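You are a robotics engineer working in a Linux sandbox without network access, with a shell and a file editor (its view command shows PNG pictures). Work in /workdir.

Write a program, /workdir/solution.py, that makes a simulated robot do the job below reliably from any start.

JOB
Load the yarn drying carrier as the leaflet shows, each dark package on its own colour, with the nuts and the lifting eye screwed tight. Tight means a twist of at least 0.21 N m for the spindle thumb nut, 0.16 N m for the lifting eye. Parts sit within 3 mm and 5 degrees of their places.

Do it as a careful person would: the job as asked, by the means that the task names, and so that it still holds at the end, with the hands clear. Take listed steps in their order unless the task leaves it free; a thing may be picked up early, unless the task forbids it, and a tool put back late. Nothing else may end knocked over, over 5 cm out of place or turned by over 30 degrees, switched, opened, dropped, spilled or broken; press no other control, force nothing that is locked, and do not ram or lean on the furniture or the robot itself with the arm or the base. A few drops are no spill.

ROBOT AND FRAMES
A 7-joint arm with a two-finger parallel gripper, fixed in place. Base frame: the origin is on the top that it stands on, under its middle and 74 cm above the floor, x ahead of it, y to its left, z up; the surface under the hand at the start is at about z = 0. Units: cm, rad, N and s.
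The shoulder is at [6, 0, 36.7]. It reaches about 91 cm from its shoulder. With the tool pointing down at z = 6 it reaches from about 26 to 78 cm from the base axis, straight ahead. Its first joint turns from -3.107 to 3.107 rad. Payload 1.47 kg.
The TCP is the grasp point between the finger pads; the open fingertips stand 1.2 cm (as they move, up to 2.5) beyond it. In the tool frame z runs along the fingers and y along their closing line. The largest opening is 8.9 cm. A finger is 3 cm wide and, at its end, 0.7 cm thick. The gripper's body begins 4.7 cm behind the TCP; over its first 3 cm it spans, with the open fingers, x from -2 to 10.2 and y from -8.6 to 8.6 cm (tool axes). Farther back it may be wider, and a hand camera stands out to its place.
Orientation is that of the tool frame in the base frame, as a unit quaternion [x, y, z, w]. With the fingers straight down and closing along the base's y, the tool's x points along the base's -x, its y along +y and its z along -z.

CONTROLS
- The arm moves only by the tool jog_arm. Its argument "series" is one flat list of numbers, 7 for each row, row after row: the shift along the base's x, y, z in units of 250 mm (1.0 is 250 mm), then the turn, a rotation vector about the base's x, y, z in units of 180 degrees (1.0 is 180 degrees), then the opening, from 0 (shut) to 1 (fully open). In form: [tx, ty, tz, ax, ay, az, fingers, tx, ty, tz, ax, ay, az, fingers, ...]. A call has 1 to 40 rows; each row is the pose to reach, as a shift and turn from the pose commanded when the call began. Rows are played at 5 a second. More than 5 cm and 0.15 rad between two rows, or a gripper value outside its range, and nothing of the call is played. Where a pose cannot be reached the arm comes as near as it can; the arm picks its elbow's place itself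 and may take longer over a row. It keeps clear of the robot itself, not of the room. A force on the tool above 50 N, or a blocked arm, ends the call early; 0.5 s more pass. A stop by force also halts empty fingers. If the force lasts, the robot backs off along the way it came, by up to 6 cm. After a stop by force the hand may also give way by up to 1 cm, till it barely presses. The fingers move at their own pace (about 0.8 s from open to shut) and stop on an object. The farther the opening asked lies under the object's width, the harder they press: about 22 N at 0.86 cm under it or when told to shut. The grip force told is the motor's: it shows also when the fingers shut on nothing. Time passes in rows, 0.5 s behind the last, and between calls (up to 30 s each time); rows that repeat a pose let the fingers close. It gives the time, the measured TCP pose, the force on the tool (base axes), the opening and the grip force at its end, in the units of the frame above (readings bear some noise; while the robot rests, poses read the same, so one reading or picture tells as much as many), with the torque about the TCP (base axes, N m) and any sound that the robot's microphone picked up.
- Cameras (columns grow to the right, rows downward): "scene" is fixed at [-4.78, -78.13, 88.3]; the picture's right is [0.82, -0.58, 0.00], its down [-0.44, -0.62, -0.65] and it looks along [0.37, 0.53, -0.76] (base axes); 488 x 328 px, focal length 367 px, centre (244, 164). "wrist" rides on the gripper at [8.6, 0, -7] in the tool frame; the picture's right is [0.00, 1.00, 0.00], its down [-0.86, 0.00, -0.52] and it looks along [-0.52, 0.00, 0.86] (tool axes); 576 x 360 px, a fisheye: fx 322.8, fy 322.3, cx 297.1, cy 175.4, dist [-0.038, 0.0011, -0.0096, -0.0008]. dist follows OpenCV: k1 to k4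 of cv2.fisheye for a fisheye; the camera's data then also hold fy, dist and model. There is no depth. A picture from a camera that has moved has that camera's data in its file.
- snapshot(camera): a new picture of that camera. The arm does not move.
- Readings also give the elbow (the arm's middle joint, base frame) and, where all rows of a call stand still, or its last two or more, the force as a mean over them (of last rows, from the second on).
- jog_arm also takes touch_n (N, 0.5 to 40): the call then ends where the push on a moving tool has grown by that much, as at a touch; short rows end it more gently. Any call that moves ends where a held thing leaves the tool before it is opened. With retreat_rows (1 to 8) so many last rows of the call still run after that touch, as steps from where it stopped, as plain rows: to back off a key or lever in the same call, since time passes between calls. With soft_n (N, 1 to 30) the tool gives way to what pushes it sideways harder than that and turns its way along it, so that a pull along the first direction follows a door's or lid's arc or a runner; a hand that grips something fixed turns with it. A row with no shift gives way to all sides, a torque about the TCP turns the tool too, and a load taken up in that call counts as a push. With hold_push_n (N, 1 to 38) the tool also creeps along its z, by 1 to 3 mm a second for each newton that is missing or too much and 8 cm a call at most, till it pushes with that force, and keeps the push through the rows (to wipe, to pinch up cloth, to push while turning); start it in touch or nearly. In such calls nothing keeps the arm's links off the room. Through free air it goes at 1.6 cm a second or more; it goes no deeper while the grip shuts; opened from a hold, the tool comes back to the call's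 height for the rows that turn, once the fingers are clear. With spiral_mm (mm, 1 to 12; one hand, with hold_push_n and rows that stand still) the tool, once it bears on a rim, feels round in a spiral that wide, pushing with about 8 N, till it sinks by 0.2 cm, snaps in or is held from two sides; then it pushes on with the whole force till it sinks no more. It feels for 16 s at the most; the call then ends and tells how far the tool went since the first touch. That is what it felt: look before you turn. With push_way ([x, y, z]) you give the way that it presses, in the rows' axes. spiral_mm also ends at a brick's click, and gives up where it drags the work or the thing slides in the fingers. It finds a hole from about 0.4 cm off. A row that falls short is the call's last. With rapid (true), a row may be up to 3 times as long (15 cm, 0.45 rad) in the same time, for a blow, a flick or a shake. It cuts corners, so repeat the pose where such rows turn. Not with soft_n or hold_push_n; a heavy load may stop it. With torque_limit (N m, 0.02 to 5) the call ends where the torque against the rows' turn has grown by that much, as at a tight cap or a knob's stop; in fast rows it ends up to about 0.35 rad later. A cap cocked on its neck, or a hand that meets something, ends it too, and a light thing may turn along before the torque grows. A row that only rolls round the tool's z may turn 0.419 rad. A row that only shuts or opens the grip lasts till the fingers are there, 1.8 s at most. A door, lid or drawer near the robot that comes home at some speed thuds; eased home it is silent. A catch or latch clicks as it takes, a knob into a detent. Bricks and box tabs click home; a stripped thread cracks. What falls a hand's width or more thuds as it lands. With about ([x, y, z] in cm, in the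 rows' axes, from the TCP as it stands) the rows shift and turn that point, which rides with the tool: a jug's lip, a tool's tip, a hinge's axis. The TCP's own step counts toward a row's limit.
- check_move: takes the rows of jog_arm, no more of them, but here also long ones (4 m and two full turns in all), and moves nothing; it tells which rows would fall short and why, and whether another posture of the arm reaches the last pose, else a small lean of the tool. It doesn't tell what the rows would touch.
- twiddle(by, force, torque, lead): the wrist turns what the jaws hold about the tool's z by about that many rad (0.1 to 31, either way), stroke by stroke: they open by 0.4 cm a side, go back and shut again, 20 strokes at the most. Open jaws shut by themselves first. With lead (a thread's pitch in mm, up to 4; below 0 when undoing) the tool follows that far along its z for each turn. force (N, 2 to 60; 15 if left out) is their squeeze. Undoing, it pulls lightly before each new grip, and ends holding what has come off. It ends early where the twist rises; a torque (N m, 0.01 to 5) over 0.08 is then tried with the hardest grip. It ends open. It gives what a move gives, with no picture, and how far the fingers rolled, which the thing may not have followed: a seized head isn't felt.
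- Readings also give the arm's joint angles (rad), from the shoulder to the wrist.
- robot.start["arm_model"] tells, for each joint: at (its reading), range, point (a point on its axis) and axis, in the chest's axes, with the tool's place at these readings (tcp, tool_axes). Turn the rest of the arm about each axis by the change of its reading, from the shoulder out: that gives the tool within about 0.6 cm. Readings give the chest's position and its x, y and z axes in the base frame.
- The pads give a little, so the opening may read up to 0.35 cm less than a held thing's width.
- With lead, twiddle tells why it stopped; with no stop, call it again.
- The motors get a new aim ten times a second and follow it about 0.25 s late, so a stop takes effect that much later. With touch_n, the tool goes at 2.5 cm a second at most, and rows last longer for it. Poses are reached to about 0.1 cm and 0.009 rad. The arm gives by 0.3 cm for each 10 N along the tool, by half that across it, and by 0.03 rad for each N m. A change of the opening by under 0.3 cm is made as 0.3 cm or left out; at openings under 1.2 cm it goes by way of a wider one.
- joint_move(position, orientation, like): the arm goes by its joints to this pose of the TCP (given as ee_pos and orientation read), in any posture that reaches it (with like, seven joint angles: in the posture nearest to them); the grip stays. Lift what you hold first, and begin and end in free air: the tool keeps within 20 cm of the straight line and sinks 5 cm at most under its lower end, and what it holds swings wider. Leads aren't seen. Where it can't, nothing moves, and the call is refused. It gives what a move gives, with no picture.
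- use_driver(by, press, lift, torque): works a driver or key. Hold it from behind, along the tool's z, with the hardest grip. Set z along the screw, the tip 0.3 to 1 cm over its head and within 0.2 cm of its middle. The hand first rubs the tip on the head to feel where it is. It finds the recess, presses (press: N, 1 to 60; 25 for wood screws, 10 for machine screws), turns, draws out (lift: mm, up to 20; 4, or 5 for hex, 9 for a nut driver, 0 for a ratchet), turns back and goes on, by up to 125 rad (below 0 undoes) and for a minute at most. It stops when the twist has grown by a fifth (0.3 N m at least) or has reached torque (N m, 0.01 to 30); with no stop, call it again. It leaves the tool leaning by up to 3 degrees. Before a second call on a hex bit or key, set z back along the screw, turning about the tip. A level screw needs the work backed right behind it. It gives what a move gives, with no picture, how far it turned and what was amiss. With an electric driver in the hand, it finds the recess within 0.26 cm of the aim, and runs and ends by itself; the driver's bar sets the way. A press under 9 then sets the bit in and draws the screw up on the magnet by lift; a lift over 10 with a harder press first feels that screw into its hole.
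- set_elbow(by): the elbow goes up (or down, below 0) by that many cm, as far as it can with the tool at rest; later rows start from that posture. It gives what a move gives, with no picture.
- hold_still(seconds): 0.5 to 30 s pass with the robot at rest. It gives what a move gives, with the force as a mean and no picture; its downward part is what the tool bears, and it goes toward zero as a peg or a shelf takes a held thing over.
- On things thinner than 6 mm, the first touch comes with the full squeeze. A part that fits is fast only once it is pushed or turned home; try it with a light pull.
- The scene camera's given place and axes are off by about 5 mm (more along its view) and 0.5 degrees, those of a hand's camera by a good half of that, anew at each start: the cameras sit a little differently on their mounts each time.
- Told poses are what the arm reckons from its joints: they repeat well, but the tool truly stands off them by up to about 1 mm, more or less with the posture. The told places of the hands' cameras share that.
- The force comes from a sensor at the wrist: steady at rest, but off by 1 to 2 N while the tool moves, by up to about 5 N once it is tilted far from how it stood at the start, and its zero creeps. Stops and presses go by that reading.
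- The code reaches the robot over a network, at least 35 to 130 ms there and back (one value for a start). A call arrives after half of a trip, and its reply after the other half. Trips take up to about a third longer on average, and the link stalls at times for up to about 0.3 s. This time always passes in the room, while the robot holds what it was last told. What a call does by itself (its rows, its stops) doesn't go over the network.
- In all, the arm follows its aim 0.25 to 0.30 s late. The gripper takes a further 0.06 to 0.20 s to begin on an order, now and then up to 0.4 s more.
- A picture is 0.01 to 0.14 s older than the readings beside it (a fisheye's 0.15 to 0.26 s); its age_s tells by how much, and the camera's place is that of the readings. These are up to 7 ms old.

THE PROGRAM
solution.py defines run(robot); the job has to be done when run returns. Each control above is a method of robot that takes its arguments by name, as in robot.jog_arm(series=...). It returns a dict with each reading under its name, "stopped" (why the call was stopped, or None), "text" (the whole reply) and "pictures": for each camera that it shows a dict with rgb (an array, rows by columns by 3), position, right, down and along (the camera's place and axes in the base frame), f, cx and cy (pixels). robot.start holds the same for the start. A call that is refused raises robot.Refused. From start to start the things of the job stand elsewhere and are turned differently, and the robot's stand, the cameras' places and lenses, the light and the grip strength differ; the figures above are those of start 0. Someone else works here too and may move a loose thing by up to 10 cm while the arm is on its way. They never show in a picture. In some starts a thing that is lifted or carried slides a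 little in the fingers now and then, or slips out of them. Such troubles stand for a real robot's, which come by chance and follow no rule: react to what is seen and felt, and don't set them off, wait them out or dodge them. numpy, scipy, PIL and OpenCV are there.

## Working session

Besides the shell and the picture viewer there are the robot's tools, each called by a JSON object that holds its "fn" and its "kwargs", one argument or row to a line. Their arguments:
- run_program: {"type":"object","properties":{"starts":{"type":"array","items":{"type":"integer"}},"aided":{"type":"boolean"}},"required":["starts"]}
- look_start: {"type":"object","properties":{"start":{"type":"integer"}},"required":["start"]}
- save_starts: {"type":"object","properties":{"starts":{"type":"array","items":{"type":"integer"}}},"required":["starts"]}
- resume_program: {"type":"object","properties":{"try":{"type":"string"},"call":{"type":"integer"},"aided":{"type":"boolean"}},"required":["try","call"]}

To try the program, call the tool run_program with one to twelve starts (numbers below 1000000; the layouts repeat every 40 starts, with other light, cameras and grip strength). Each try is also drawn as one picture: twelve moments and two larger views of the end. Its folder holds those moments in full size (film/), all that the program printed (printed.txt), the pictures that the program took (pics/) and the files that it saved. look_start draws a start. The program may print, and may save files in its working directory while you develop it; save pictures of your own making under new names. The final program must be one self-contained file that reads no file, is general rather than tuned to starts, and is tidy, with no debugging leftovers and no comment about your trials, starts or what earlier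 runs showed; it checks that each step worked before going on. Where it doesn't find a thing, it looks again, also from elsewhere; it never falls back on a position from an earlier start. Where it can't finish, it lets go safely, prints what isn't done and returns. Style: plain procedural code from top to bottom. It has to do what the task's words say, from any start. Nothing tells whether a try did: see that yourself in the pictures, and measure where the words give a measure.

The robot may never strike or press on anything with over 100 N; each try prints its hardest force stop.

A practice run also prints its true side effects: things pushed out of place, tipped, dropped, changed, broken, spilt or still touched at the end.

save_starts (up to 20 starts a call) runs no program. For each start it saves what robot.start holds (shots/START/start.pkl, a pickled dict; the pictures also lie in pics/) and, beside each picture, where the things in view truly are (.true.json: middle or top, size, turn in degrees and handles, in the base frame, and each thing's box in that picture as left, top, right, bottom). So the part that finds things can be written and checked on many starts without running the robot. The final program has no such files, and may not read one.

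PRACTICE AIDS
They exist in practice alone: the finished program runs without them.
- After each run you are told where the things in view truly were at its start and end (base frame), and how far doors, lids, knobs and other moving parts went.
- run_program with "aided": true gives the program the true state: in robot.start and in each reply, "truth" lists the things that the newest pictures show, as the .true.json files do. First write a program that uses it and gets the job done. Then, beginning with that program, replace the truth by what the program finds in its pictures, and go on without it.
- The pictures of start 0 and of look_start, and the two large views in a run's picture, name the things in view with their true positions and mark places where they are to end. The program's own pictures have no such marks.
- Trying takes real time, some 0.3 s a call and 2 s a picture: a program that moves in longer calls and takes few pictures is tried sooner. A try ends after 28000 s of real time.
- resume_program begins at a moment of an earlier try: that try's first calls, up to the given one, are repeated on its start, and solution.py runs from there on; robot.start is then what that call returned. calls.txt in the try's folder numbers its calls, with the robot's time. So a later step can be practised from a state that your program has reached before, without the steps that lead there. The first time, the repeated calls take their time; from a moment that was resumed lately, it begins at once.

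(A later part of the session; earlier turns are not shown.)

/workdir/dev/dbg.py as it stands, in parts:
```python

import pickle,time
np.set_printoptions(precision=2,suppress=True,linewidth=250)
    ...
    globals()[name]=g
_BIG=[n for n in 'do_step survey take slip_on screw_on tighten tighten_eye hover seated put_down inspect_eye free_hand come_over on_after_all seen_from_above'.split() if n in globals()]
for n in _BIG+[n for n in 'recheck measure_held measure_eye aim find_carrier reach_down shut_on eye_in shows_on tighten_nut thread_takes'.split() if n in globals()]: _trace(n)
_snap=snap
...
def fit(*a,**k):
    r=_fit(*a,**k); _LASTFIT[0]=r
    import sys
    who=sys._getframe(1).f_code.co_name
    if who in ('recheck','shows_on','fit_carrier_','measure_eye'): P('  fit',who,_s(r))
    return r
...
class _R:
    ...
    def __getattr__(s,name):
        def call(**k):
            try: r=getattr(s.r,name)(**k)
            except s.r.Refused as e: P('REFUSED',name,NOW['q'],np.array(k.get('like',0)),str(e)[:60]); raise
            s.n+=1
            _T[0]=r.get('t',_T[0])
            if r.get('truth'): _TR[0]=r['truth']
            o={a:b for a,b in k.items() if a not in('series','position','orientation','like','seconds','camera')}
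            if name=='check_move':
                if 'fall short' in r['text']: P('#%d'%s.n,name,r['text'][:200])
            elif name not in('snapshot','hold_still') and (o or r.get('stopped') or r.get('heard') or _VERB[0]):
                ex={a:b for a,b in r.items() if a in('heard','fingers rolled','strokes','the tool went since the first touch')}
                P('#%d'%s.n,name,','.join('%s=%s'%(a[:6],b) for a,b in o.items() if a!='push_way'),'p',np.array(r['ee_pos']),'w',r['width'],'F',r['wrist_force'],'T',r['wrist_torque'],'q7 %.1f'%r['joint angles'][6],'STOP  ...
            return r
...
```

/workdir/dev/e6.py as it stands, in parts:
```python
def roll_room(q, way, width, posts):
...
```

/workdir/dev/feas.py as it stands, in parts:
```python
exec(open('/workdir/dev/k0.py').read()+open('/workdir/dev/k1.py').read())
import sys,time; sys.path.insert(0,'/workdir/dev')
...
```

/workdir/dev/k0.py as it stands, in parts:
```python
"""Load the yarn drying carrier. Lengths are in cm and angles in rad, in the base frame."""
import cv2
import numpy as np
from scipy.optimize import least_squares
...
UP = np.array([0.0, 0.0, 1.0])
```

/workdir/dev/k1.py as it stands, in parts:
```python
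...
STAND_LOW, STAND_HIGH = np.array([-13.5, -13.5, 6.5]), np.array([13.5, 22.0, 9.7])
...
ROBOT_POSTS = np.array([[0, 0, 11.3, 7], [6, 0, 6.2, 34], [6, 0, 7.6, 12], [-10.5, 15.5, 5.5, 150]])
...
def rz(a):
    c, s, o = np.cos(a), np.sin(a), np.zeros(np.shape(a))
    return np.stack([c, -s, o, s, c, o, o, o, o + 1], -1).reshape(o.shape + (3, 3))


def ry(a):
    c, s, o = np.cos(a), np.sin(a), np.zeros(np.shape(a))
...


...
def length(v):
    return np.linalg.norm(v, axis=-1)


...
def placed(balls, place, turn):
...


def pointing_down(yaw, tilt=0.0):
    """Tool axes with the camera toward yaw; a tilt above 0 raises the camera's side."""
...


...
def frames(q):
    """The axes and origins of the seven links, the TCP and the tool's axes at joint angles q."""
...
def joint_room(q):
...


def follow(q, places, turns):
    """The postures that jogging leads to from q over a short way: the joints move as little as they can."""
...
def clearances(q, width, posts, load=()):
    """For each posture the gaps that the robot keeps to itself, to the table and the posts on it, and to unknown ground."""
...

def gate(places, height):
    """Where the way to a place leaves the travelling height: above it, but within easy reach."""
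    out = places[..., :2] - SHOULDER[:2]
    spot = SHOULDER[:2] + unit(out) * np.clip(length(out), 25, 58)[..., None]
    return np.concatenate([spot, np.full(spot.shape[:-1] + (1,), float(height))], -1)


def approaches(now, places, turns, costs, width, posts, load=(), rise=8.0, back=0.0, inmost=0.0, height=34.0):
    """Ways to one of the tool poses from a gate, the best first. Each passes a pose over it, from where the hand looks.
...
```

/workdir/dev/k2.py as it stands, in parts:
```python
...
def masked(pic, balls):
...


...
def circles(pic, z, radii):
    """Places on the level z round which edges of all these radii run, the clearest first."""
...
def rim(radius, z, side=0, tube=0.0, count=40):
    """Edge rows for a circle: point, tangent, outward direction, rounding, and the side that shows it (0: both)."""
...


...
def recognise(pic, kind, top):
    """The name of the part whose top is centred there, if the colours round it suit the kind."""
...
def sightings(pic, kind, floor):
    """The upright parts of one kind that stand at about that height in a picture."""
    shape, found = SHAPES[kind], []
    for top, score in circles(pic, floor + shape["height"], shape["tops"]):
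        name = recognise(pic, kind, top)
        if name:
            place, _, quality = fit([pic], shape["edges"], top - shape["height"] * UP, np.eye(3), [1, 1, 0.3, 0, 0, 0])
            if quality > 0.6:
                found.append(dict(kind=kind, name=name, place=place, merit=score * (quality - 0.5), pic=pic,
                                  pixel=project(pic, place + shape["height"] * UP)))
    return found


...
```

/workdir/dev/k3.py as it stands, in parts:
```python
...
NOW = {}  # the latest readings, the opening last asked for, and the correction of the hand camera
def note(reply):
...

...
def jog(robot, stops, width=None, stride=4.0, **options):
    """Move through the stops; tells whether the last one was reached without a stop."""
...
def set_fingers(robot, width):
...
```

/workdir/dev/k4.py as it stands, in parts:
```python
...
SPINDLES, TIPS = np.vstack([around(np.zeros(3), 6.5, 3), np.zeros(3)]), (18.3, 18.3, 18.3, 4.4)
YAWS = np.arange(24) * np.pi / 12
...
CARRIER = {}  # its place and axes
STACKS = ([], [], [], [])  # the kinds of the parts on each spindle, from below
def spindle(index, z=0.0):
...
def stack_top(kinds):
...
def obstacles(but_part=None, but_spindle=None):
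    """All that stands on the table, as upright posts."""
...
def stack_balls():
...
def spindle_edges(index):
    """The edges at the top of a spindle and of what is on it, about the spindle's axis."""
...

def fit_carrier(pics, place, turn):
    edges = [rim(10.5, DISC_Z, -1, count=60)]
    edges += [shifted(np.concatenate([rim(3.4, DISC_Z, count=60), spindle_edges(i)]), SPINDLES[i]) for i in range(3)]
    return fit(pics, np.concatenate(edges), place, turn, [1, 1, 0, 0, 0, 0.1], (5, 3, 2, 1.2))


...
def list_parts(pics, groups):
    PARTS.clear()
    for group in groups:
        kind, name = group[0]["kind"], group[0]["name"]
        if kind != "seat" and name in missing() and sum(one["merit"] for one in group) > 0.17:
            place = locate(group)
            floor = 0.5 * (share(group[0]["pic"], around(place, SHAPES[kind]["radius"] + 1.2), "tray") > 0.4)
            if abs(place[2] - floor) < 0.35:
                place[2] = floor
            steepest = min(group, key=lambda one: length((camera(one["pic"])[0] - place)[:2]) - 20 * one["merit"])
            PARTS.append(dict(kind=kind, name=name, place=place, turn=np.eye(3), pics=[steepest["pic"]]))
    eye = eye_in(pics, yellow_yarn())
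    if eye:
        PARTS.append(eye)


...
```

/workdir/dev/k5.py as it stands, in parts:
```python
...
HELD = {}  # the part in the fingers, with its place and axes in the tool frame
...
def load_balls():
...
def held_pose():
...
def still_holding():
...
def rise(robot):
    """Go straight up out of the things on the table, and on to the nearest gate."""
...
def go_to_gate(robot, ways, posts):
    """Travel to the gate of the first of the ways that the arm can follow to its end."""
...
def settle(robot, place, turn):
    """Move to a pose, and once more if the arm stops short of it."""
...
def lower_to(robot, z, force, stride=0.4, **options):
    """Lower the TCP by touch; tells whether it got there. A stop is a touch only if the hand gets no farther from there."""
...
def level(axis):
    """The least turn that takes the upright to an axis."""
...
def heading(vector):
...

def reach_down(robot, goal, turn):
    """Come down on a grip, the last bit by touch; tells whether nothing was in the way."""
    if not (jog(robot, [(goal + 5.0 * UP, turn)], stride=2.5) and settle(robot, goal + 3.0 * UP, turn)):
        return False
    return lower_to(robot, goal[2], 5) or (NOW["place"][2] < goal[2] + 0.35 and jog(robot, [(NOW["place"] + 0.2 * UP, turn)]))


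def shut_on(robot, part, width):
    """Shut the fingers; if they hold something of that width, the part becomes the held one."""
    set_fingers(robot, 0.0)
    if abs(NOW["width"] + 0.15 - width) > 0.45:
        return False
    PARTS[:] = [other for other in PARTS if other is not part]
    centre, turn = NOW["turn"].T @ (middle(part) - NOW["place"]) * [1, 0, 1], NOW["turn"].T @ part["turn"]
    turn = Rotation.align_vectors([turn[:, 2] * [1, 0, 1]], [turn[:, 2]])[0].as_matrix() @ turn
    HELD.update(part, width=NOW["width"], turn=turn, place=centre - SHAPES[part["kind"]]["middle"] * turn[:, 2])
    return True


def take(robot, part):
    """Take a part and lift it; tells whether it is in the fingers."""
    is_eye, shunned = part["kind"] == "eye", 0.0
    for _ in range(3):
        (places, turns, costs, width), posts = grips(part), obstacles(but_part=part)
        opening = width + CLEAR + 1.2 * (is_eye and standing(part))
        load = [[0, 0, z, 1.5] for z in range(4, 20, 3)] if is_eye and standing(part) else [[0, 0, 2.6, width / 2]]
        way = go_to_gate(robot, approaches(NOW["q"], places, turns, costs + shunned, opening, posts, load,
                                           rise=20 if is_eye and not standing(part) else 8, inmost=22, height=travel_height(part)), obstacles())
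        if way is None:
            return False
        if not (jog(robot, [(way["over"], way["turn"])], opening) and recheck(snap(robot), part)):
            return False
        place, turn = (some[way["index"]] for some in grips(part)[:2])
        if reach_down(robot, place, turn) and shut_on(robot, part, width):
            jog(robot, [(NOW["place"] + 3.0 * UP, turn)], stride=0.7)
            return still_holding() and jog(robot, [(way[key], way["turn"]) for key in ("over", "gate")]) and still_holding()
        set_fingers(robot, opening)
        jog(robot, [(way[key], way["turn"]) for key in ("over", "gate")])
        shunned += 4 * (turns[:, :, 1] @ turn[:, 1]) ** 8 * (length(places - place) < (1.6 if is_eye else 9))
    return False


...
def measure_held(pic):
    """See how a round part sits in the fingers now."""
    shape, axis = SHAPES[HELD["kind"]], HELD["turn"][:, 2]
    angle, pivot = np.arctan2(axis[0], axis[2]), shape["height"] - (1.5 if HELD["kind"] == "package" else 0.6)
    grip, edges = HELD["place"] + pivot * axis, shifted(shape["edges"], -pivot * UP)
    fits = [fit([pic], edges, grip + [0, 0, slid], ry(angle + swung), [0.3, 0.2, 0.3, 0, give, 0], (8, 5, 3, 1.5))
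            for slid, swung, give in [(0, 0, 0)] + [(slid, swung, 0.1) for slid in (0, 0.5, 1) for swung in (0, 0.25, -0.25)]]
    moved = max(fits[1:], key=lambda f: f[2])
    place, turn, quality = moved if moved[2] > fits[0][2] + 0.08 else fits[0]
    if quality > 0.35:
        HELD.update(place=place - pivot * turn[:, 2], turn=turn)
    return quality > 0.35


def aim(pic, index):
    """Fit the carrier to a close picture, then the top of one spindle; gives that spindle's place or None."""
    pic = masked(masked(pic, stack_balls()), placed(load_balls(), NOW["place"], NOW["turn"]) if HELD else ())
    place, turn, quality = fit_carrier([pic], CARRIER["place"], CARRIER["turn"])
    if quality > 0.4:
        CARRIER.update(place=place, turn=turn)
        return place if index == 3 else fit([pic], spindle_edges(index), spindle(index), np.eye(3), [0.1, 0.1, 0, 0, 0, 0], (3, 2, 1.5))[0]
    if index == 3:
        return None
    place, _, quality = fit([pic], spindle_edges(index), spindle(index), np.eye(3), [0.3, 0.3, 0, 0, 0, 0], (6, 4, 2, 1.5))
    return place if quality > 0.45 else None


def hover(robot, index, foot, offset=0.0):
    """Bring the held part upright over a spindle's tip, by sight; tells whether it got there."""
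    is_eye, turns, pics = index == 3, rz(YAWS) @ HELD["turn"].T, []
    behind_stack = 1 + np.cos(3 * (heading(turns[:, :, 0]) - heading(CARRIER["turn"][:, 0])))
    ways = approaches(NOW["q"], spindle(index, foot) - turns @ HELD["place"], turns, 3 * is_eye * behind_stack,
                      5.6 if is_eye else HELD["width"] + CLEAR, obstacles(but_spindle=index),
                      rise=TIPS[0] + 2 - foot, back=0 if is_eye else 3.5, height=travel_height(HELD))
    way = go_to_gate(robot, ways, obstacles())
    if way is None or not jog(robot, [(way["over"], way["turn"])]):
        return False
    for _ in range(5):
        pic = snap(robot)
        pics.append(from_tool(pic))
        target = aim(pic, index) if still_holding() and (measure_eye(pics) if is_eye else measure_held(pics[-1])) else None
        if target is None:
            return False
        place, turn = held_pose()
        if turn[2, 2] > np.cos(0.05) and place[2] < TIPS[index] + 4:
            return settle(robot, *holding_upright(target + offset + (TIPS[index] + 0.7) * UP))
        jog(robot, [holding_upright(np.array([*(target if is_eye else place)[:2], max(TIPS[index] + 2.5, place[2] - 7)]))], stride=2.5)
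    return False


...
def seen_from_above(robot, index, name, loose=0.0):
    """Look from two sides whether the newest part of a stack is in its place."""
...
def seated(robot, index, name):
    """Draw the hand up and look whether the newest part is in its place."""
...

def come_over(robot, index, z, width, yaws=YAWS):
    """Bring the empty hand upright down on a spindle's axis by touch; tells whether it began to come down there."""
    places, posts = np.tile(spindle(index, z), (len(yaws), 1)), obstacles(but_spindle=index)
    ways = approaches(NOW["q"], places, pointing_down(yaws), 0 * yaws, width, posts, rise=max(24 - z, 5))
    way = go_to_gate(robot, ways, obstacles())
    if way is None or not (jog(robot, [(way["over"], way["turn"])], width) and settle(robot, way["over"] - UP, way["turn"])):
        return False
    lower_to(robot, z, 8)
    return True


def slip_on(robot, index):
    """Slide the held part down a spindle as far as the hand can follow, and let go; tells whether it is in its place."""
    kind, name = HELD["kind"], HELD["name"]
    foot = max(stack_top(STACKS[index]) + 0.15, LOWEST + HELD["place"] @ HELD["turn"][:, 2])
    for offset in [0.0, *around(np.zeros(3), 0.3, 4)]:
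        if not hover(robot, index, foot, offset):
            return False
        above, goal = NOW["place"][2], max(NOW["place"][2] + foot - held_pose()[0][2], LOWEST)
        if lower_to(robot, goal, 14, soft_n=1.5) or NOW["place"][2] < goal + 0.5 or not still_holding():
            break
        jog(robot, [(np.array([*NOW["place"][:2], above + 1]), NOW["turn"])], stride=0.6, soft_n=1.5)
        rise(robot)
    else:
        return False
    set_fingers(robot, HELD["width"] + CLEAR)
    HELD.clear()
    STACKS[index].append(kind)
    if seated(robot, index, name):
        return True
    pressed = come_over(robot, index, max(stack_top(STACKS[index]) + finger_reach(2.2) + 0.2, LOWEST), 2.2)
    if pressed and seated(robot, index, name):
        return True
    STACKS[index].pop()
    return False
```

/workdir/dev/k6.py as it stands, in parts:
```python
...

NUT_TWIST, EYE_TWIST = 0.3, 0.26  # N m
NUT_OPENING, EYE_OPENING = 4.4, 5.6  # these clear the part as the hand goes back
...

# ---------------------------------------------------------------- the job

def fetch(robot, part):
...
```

```bash
cd /workdir; python3 - <<'E'
def sub(f,a,b):
    s=open(f).read(); assert s.count(a)==1,(f,a,s.count(a)); open(f,'w').write(s.replace(a,b))
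def between(f,a,b,new):
    s=open(f).read(); i=s.index(a); j=s.index(b,i); open(f,'w').write(s[:i]+new+s[j:])
sub('dev/k0.py','import cv2\n','import re\n\nimport cv2\n')
sub('dev/k1.py','def gate(places, height):','''def roll_room(q, way, margin, gap):
    """How far the hand can roll on the spot from each posture, with margins to the joints' ends and to the robot itself.

    way is 1 for clockwise from above and -1 for the other way round."""
    _, _, places, turns = frames(q)
    room, free = 0.0, True
    for angle in np.arange(1, 15) * 0.3:
        q = follow(q, places, rz(-way * angle) @ turns)
        free = free & (joint_room(q) > margin) & (clearances(q, 4.4, ROBOT_POSTS)[0] > gap)
        room = room + 0.3 * free
    return room


def gate(places, height):''')
sub('dev/k2.py','''    for top, score in circles(pic, floor + shape["height"], shape["tops"]):
        name = recognise(pic, kind, top)
        if name:
''','''    for top, score in circles(pic, floor + shape["height"], shape["tops"]):
        name = recognise(pic, kind, top)
        sight_line = np.linspace(top, pic["position"], 60)
        if name and not ((sight_line > STAND_LOW) & (sight_line < STAND_HIGH)).all(1).any():
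''')
sub('dev/k4.py','abs(place[2] - floor) < 0.35','abs(place[2] - floor) < 0.9')
between('dev/k4.py','def fit_carrier(','    edges = [rim(10.5','def fit_carrier(pics, place, turn, swing=0.1):\n')
sub('dev/k4.py','[1, 1, 0, 0, 0, 0.1], (5, 3, 2, 1.2))','[1, 1, 0, 0, 0, swing], (5, 3, 2, 1.2))')
between('dev/k5.py','def reach_down(','def shut_on(','''def reach_down(robot, goal, turn, width):
    """Come down on a grip, the last bit by touch; tells whether the fingers got down beside the part.

    A fingertip that lands on a low rim is drawn in past it."""
    if not (jog(robot, [(goal + 5.0 * UP, turn)], stride=2.5) and settle(robot, goal + 3.0 * UP, turn)):
        return False
    if lower_to(robot, goal[2], 5):
        return True
    if NOW["place"][2] > goal[2] + 1.2:
        return False
    jog(robot, [(NOW["place"] + 0.3 * UP, turn)])
    set_fingers(robot, width + 0.5)
    return lower_to(robot, goal[2], 5, 0.2) or (NOW["place"][2] < goal[2] + 0.25 and jog(robot, [(NOW["place"] + 0.1 * UP, turn)]))


''')
sub('dev/k5.py','reach_down(robot, place, turn) and','reach_down(robot, place, turn, width) and')
between('dev/k5.py','    fits = [fit([pic], edges, grip + [0, 0, slid]','    if quality > 0.35:\n        HELD.update(place=place - pivot','''    windows, swings = (8, 5, 3, 1.5), (0,) if HELD["kind"] == "nut" else (0, 0.25, -0.25)
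    kept = fit([pic], edges, grip, ry(angle), [0.3, 0.2, 0, 0, 0, 0], windows)
    moved = max((fit([pic], edges, grip + [0, 0, slid], ry(angle + swung), [0.03, 0.2, 0.3, 0, 0.4 * max(swings), 0], windows)
                 for slid in (0, 0.5, 1) for swung in swings), key=lambda f: f[2])
    place, turn, quality = moved if moved[2] > kept[2] + 0.1 or abs(kept[0][0] - grip[0]) > 0.3 else kept
''')
between('dev/k5.py','def aim(','def hover(','''def aim(pic, index):
    """Fit the carrier to a picture, turned anew only if that fits far better, then the top of one spindle.

    Gives that spindle's place, or None."""
    pic = masked(masked(pic, stack_balls()), placed(load_balls(), NOW["place"], NOW["turn"]) if HELD else ())
    fits = [fit_carrier([pic], CARRIER["place"], CARRIER["turn"], swing) for swing in (0, 0.1)]
    place, turn, quality = fits[int(fits[1][2] > fits[0][2] + 0.1)]
    if quality < 0.4:
        return None
    CARRIER.update(place=place, turn=turn)
    return place if index == 3 else fit([pic], spindle_edges(index), spindle(index), np.eye(3), [0.1, 0.1, 0, 0, 0, 0], (3, 2, 1.5))[0]


''')
between('dev/k5.py','def come_over(','def slip_on(','''def come_over(robot, index, z, width, yaws=YAWS, rolling=0.0):
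    """Bring the empty hand upright down on a spindle's axis by touch, in a posture that lets it roll that far.

    Tells whether it began to come down there."""
    places, posts = np.tile(spindle(index, z), (len(yaws), 1)), obstacles(but_spindle=index)
    ways = approaches(NOW["q"], places, pointing_down(yaws), 0 * yaws, width, posts, rise=max(24 - z, 5))
    if ways and rolling:
        room = sum(roll_room(np.array([way["q"] for way in ways]), way, 0.16, 0.3) for way in (1, -1))
        ways = [ways[i] for i in np.argsort([way["cost"] for way in ways] + 15 * np.maximum(rolling - room, 0))]
    way = go_to_gate(robot, ways, obstacles())
    if way is None or not (jog(robot, [(way["over"], way["turn"])], width) and settle(robot, way["over"] - UP, way["turn"])):
        return False
    lower_to(robot, z, 8)
    return True


''')
between('dev/k6.py','NUT_TWIST, EYE_TWIST','\n# ---------------------------------------------------------------- the job','''# For each part: the opening that clears it as the hand goes back, its width, the TCP's height, and the twist (N m) to end on.
SCREWS = {"nut": dict(opening=4.4, width=3.05, grip=19.8, twist=0.28), "eye": dict(opening=5.6, width=0.95, grip=22.9, twist=0.26)}
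TRAVEL = 0.8  # how far a part sinks as it is screwed home
PRESSING = dict(hold_push_n=4, push_way=[0, 0, -1])


def roll_rows(angle, step):
    count = int(abs(angle) / step) + 1
    return np.ravel([[0, 0, 0, 0, 0, -s * angle / np.pi, NOW["opening"] / 8.9] for s in np.arange(1, count + 1) / count]).tolist()


def free_roll(robot, way):
    """How far the hand can roll from here: 1 is the way that tightens and -1 the way back."""
    short = re.search(r"fall short: row (\\d+)", robot.check_move(series=roll_rows(way * 4.19, 0.3))["text"])
    return max(min(roll_room(NOW["q"][None], way, 0.08, -9)[0], 0.3 * int(short[1]) - 0.45 if short else 4.2), 0.0)


def roll(robot, angle, step, **options):
    """Roll the hand on the spot, clockwise from above; tells whether the twist stopped it."""
    return "torque" in (note(robot.jog_arm(series=roll_rows(angle, step), **options))["stopped"] or "")


def run_down(robot, kind):
    """Screw down the part between the fingers, stroke by stroke; tells whether it twice withstood the full twist."""
    screw, home, proofs, centre, options = SCREWS[kind], False, 0, NOW["place"], PRESSING
    for _ in range(40):
        if free_roll(robot, 1) < (0.7 if home else 1.5):
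            set_fingers(robot, screw["opening"])
            back = free_roll(robot, -1)
            roll(robot, -back if kind == "nut" else -np.pi * (back > np.pi), 0.4)
            jog(robot, [(np.array([*centre[:2], screw["grip"]]), level(-NOW["turn"][:, 2]).T @ NOW["turn"])])
        set_fingers(robot, 0.0)
        stroke, before = free_roll(robot, 1), NOW["place"]
        if stroke < 0.25 or abs(NOW["width"] - screw["width"]) > 0.45:
            break
        if home:
            home = roll(robot, min(stroke, 0.7), 0.05, torque_limit=screw["twist"])
            proofs = proofs + 1 if home else 0
            if proofs == 2:
                break
            set_fingers(robot, screw["width"] + 1.0)
        else:
            home = roll(robot, stroke, 0.25, torque_limit=0.12, soft_n=2, **options)
            centre, options = (before + NOW["place"]) / 2, {}
    set_fingers(robot, screw["opening"])
    return proofs == 2


def tighten(robot, index, yaws):
    """Screw tight the nut or eye that stands on its thread; tells whether it is tight in its place.

    The hand comes down on it with the camera toward one of the yaws."""
    kind = STACKS[index][-1]
    for _ in range(3):
        if not (rise(robot) and come_over(robot, index, SCREWS[kind]["grip"], SCREWS[kind]["opening"], yaws, 3.9)):
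            return False
        tight = run_down(robot, kind)
        yaws = heading(NOW["turn"][:, 0]) + (np.array([0, np.pi]) if kind == "eye" else YAWS)
        if seated(robot, index, kind) and tight:
            return True
        if not seen_from_above(robot, index, kind, TRAVEL):
            break
    return False


def thread_takes(robot, hanging):
    """Turn the held eye back a little, then forward, and try it with a light pull; tells whether the thread holds it.

    hanging is the upward force that was read with the eye in free air."""
    z = NOW["place"][2]
    roll(robot, -min(free_roll(robot, -1), max(2.0 - free_roll(robot, 1), 0.2)), 0.2, soft_n=2)
    roll(robot, min(free_roll(robot, 1), 2.5), 0.2, torque_limit=0.12, soft_n=2, **PRESSING)
    pull = np.clip(NOW["force"][2] - hanging + 4, 3, 16)
    free = jog(robot, [(np.array([*NOW["place"][:2], z + 0.7]), NOW["turn"])], stride=0.1, touch_n=float(pull))
    lower_to(robot, z - 0.6, 3, 0.2, soft_n=1.5)
    return not free


def feel_in(robot, index, spiral):
    """Feel round with the held part until it has sunk on its thread's tip; tells whether it has."""
    reply = note(robot.jog_arm(series=[0.0] * 35, spiral_mm=spiral, **PRESSING))
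    return "held from two sides" in reply["text"] and length(held_pose()[0] - spindle(index, TIPS[index] - 0.6)) < 0.7


def screw_on(robot, index):
    """Set the held nut or eye on its thread and screw it tight; tells whether it is tight in its place."""
    kind = HELD["kind"]
    if not hover(robot, index, stack_top(STACKS[index])):
        return False
    hanging = NOW["force"][2]
    lower_to(robot, NOW["place"][2] - 2.2, 3, 0.2, soft_n=1.5)
    for spiral in (3, 4, 5):
        if kind == "nut":
            caught = feel_in(robot, index, spiral)
        else:
            caught = thread_takes(robot, hanging) or (feel_in(robot, index, spiral) and thread_takes(robot, hanging))
        if caught or not still_holding():
            break
    if not (caught and still_holding()):
        jog(robot, [(NOW["place"] + 2 * UP, NOW["turn"])], stride=0.3, soft_n=1.5)
        return False
    HELD.clear()
    STACKS[index].append(kind)
    set_fingers(robot, SCREWS[kind]["opening"])
    if tighten(robot, index, heading(NOW["turn"][:, 0]) + (np.array([0, np.pi]) if kind == "eye" else YAWS)):
        return True
    STACKS[index].pop()
    return False

''')
sub('dev/dbg.py','tighten tighten_eye','tighten run_down')
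sub('dev/dbg.py','tighten_nut thread_takes','feel_in thread_takes')
sub('dev/dbg.py',"if 'fall short' in r['text']: P","if 'fall short' in r['text'] and sys._getframe(1).f_code.co_name!='free_roll': P")
sub('dev/dbg.py',"import pickle,time","import pickle,time,sys")
sub('dev/dbg.py',"[11:60]","[11:(110 if 'spiral_mm' in k else 60)]")
E
for k in nut; do python3 dev/t13.py $k 0.2; done; for k in plate spacer package; do python3 dev/t13.py $k 0.3; done; grep -h "torque_" runs/022_start20/trace.txt runs/022_start0/trace.txt| grep STOP | cut -c1-200; grep -h "#.*spiral" runs/022_start*/trace.txt | cut -c1-400 | head -3
```

```text
start0 78 w 3.13 lean 0.00 prior err [ 0.36 -0.01 -0.46] post err [ 0.46  0.01 -0.46] dlean -0.00 tilt 0 True
start12 76 w 3.00 lean -0.00 prior err [ 0.2  -0.03 -0.49] post err [ 0.21 -0.05 -0.15] dlean 0.00 tilt 0 True
start13 56 w 3.12 lean -0.00 prior err [ 0.26  0.01 -0.48] post err [ 0.26 -0.06 -0.2 ] dlean 0.00 tilt 0 True
start13 71 w 3.12 lean 0.19 prior err [-0.02 -0.03  0.22] post err [-0.01  0.06  0.01] dlean 0.00 tilt 5 True
start18 58 w 3.07 lean -0.39 prior err [-0.    0.14  0.16] post err [-0.17  0.21  0.16] dlean 0.00 tilt 0 True
start18 121 w 3.07 lean 0.01 prior err [-0.19  0.09  0.05] post err [-0.21  0.11  0.05] dlean 0.00 tilt 1 True
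start18 142 w 3.14 lean 0.00 prior err [-0.22  0.04  0.07] post err [-0.23  0.09  0.07] dlean 0.00 tilt 1 True
start21 105 w 3.04 lean -0.20 prior err [ 0.13 -0.09 -0.01] post err [ 0.22 -0.1  -0.01] dlean 0.00 tilt 0 True
start22 55 w 3.00 lean -0.20 prior err [0.02 0.05 0.01] post err [-0.04  0.21  0.01] dlean -0.00 tilt 0 True
start48 77 w 3.00 lean -0.00 prior err [ 0.15  0.   -0.81] post err [ 0.16  0.08 -0.14] dlean 0.00 tilt 0 True
start48 91 w 3.11 lean 0.00 prior err [ 0.31 -0.03 -0.4 ] post err [ 0.5 -0.  -0.4] dlean 0.00 tilt 0 True
41 median [ 0.04 -0.    0.02  0.01  0.04  0.01] rms [0.13 0.04 0.2  0.16 0.09 0.12]
start18 41 w 5.28 lean 0.00 prior err [-0.16  0.06  0.08] post err [-0.32  0.15  0.08] dlean -0.00 tilt 0 True
start18 50 w 5.28 lean -0.00 prior err [0.44 0.09 0.07] post err [0.44 0.09 0.07] dlean 0.00 tilt 1 False
36 median [ 0.03 -0.01 -0.01 -0.    0.04  0.  ] rms [0.1  0.04 0.04 0.11 0.08 0.05]
36 median [0.03 0.01 0.03 0.01 0.09 0.03] rms [0.08 0.04 0.05 0.1  0.11 0.06]
start1 26 w 5.55 lean -0.00 prior err [ 0.05 -0.04 -0.7 ] post err [ 0.02 -0.    0.07] dlean 0.02 tilt 1 True
start1 32 w 5.73 lean 0.00 prior err [-0.03 -0.02  0.08] post err [ 0.05 -0.01  0.08] dlean 0.00 tilt 3 True
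start13 37 w 5.72 lean 0.00 prior err [-0.09 -0.03  0.09] post err [ 0.   -0.05 -0.02] dlean -0.06 tilt 4 True
start16 64 w 5.69 lean 0.00 prior err [0.01 0.03 0.13] post err [-0.06  0.16  0.03] dlean 0.06 tilt 3 True
start48 13 w 5.51 lean 0.00 prior err [ 0.05 -0.    0.02] post err [-0.02  0.04 -0.07] dlean 0.06 tilt 3 True
74 median [ 0.01  0.01  0.01  0.    0.05 -0.01] rms [0.1  0.03 0.1  0.1  0.1  0.07]
   #507 jog_arm hold_p=5,spiral=3 p [ 20.04 -17.56  20.82] w 3.13 F [0.7, -0.2, 1.0] T [-0.03, 0.01, -0.02] q7 0.9 STOP row 5: it sank and bears again, or is held from t {'the tool went since the first touch': [-0.22, -0.12, -0.54]} 
   #589 jog_arm hold_p=5,spiral=3 p [ 30.11 -11.91  20.23] w 2.96 F [0.7, 0.5, 0.4] T [-0.08, 0.12, -0.03] q7 1.5 STOP row 5: it sank and bears again, or is held from t {'the tool went since the first touch': [-0.12, 0.0, -0.41]} 
   #787 jog_arm hold_p=5,spiral=3 p [29.41 25.12 20.56] w 3.0 F [0.5, -1.1, 1.0] T [0.2, 0.08, 0.02] q7 -0.7 STOP row 5: it sank and bears again, or is held from t {'the tool went since the first touch': [0.02, -0.1, -0.41]} 
```

```bash
cd /workdir; cat build.sh; wc -l dev/k*.py dev/dbg.py; ls runs | tail -20
```

```text
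#!/bin/sh
cd /workdir/dev; cat k0.py k1.py k2.py k2b.py k3.py k4.py k5.py k6.py "$@" > ../solution.py; python3 -m py_compile ../solution.py && wc -l ../solution.py
    9 dev/k0.py
  232 dev/k1.py
  289 dev/k2.py
   66 dev/k2b.py
  106 dev/k3.py
  232 dev/k4.py
  350 dev/k5.py
  177 dev/k6.py
   19 dev/kin.py
   75 dev/dbg.py
 1555 total
021_start3
021_start8
022_start0
022_start1
022_start12
022_start13
022_start16
022_start17
022_start18
022_start20
022_start21
022_start22
022_start26
022_start48
023_start0
023_start12
023_start16
023_start32
023_start6
023_start9
```

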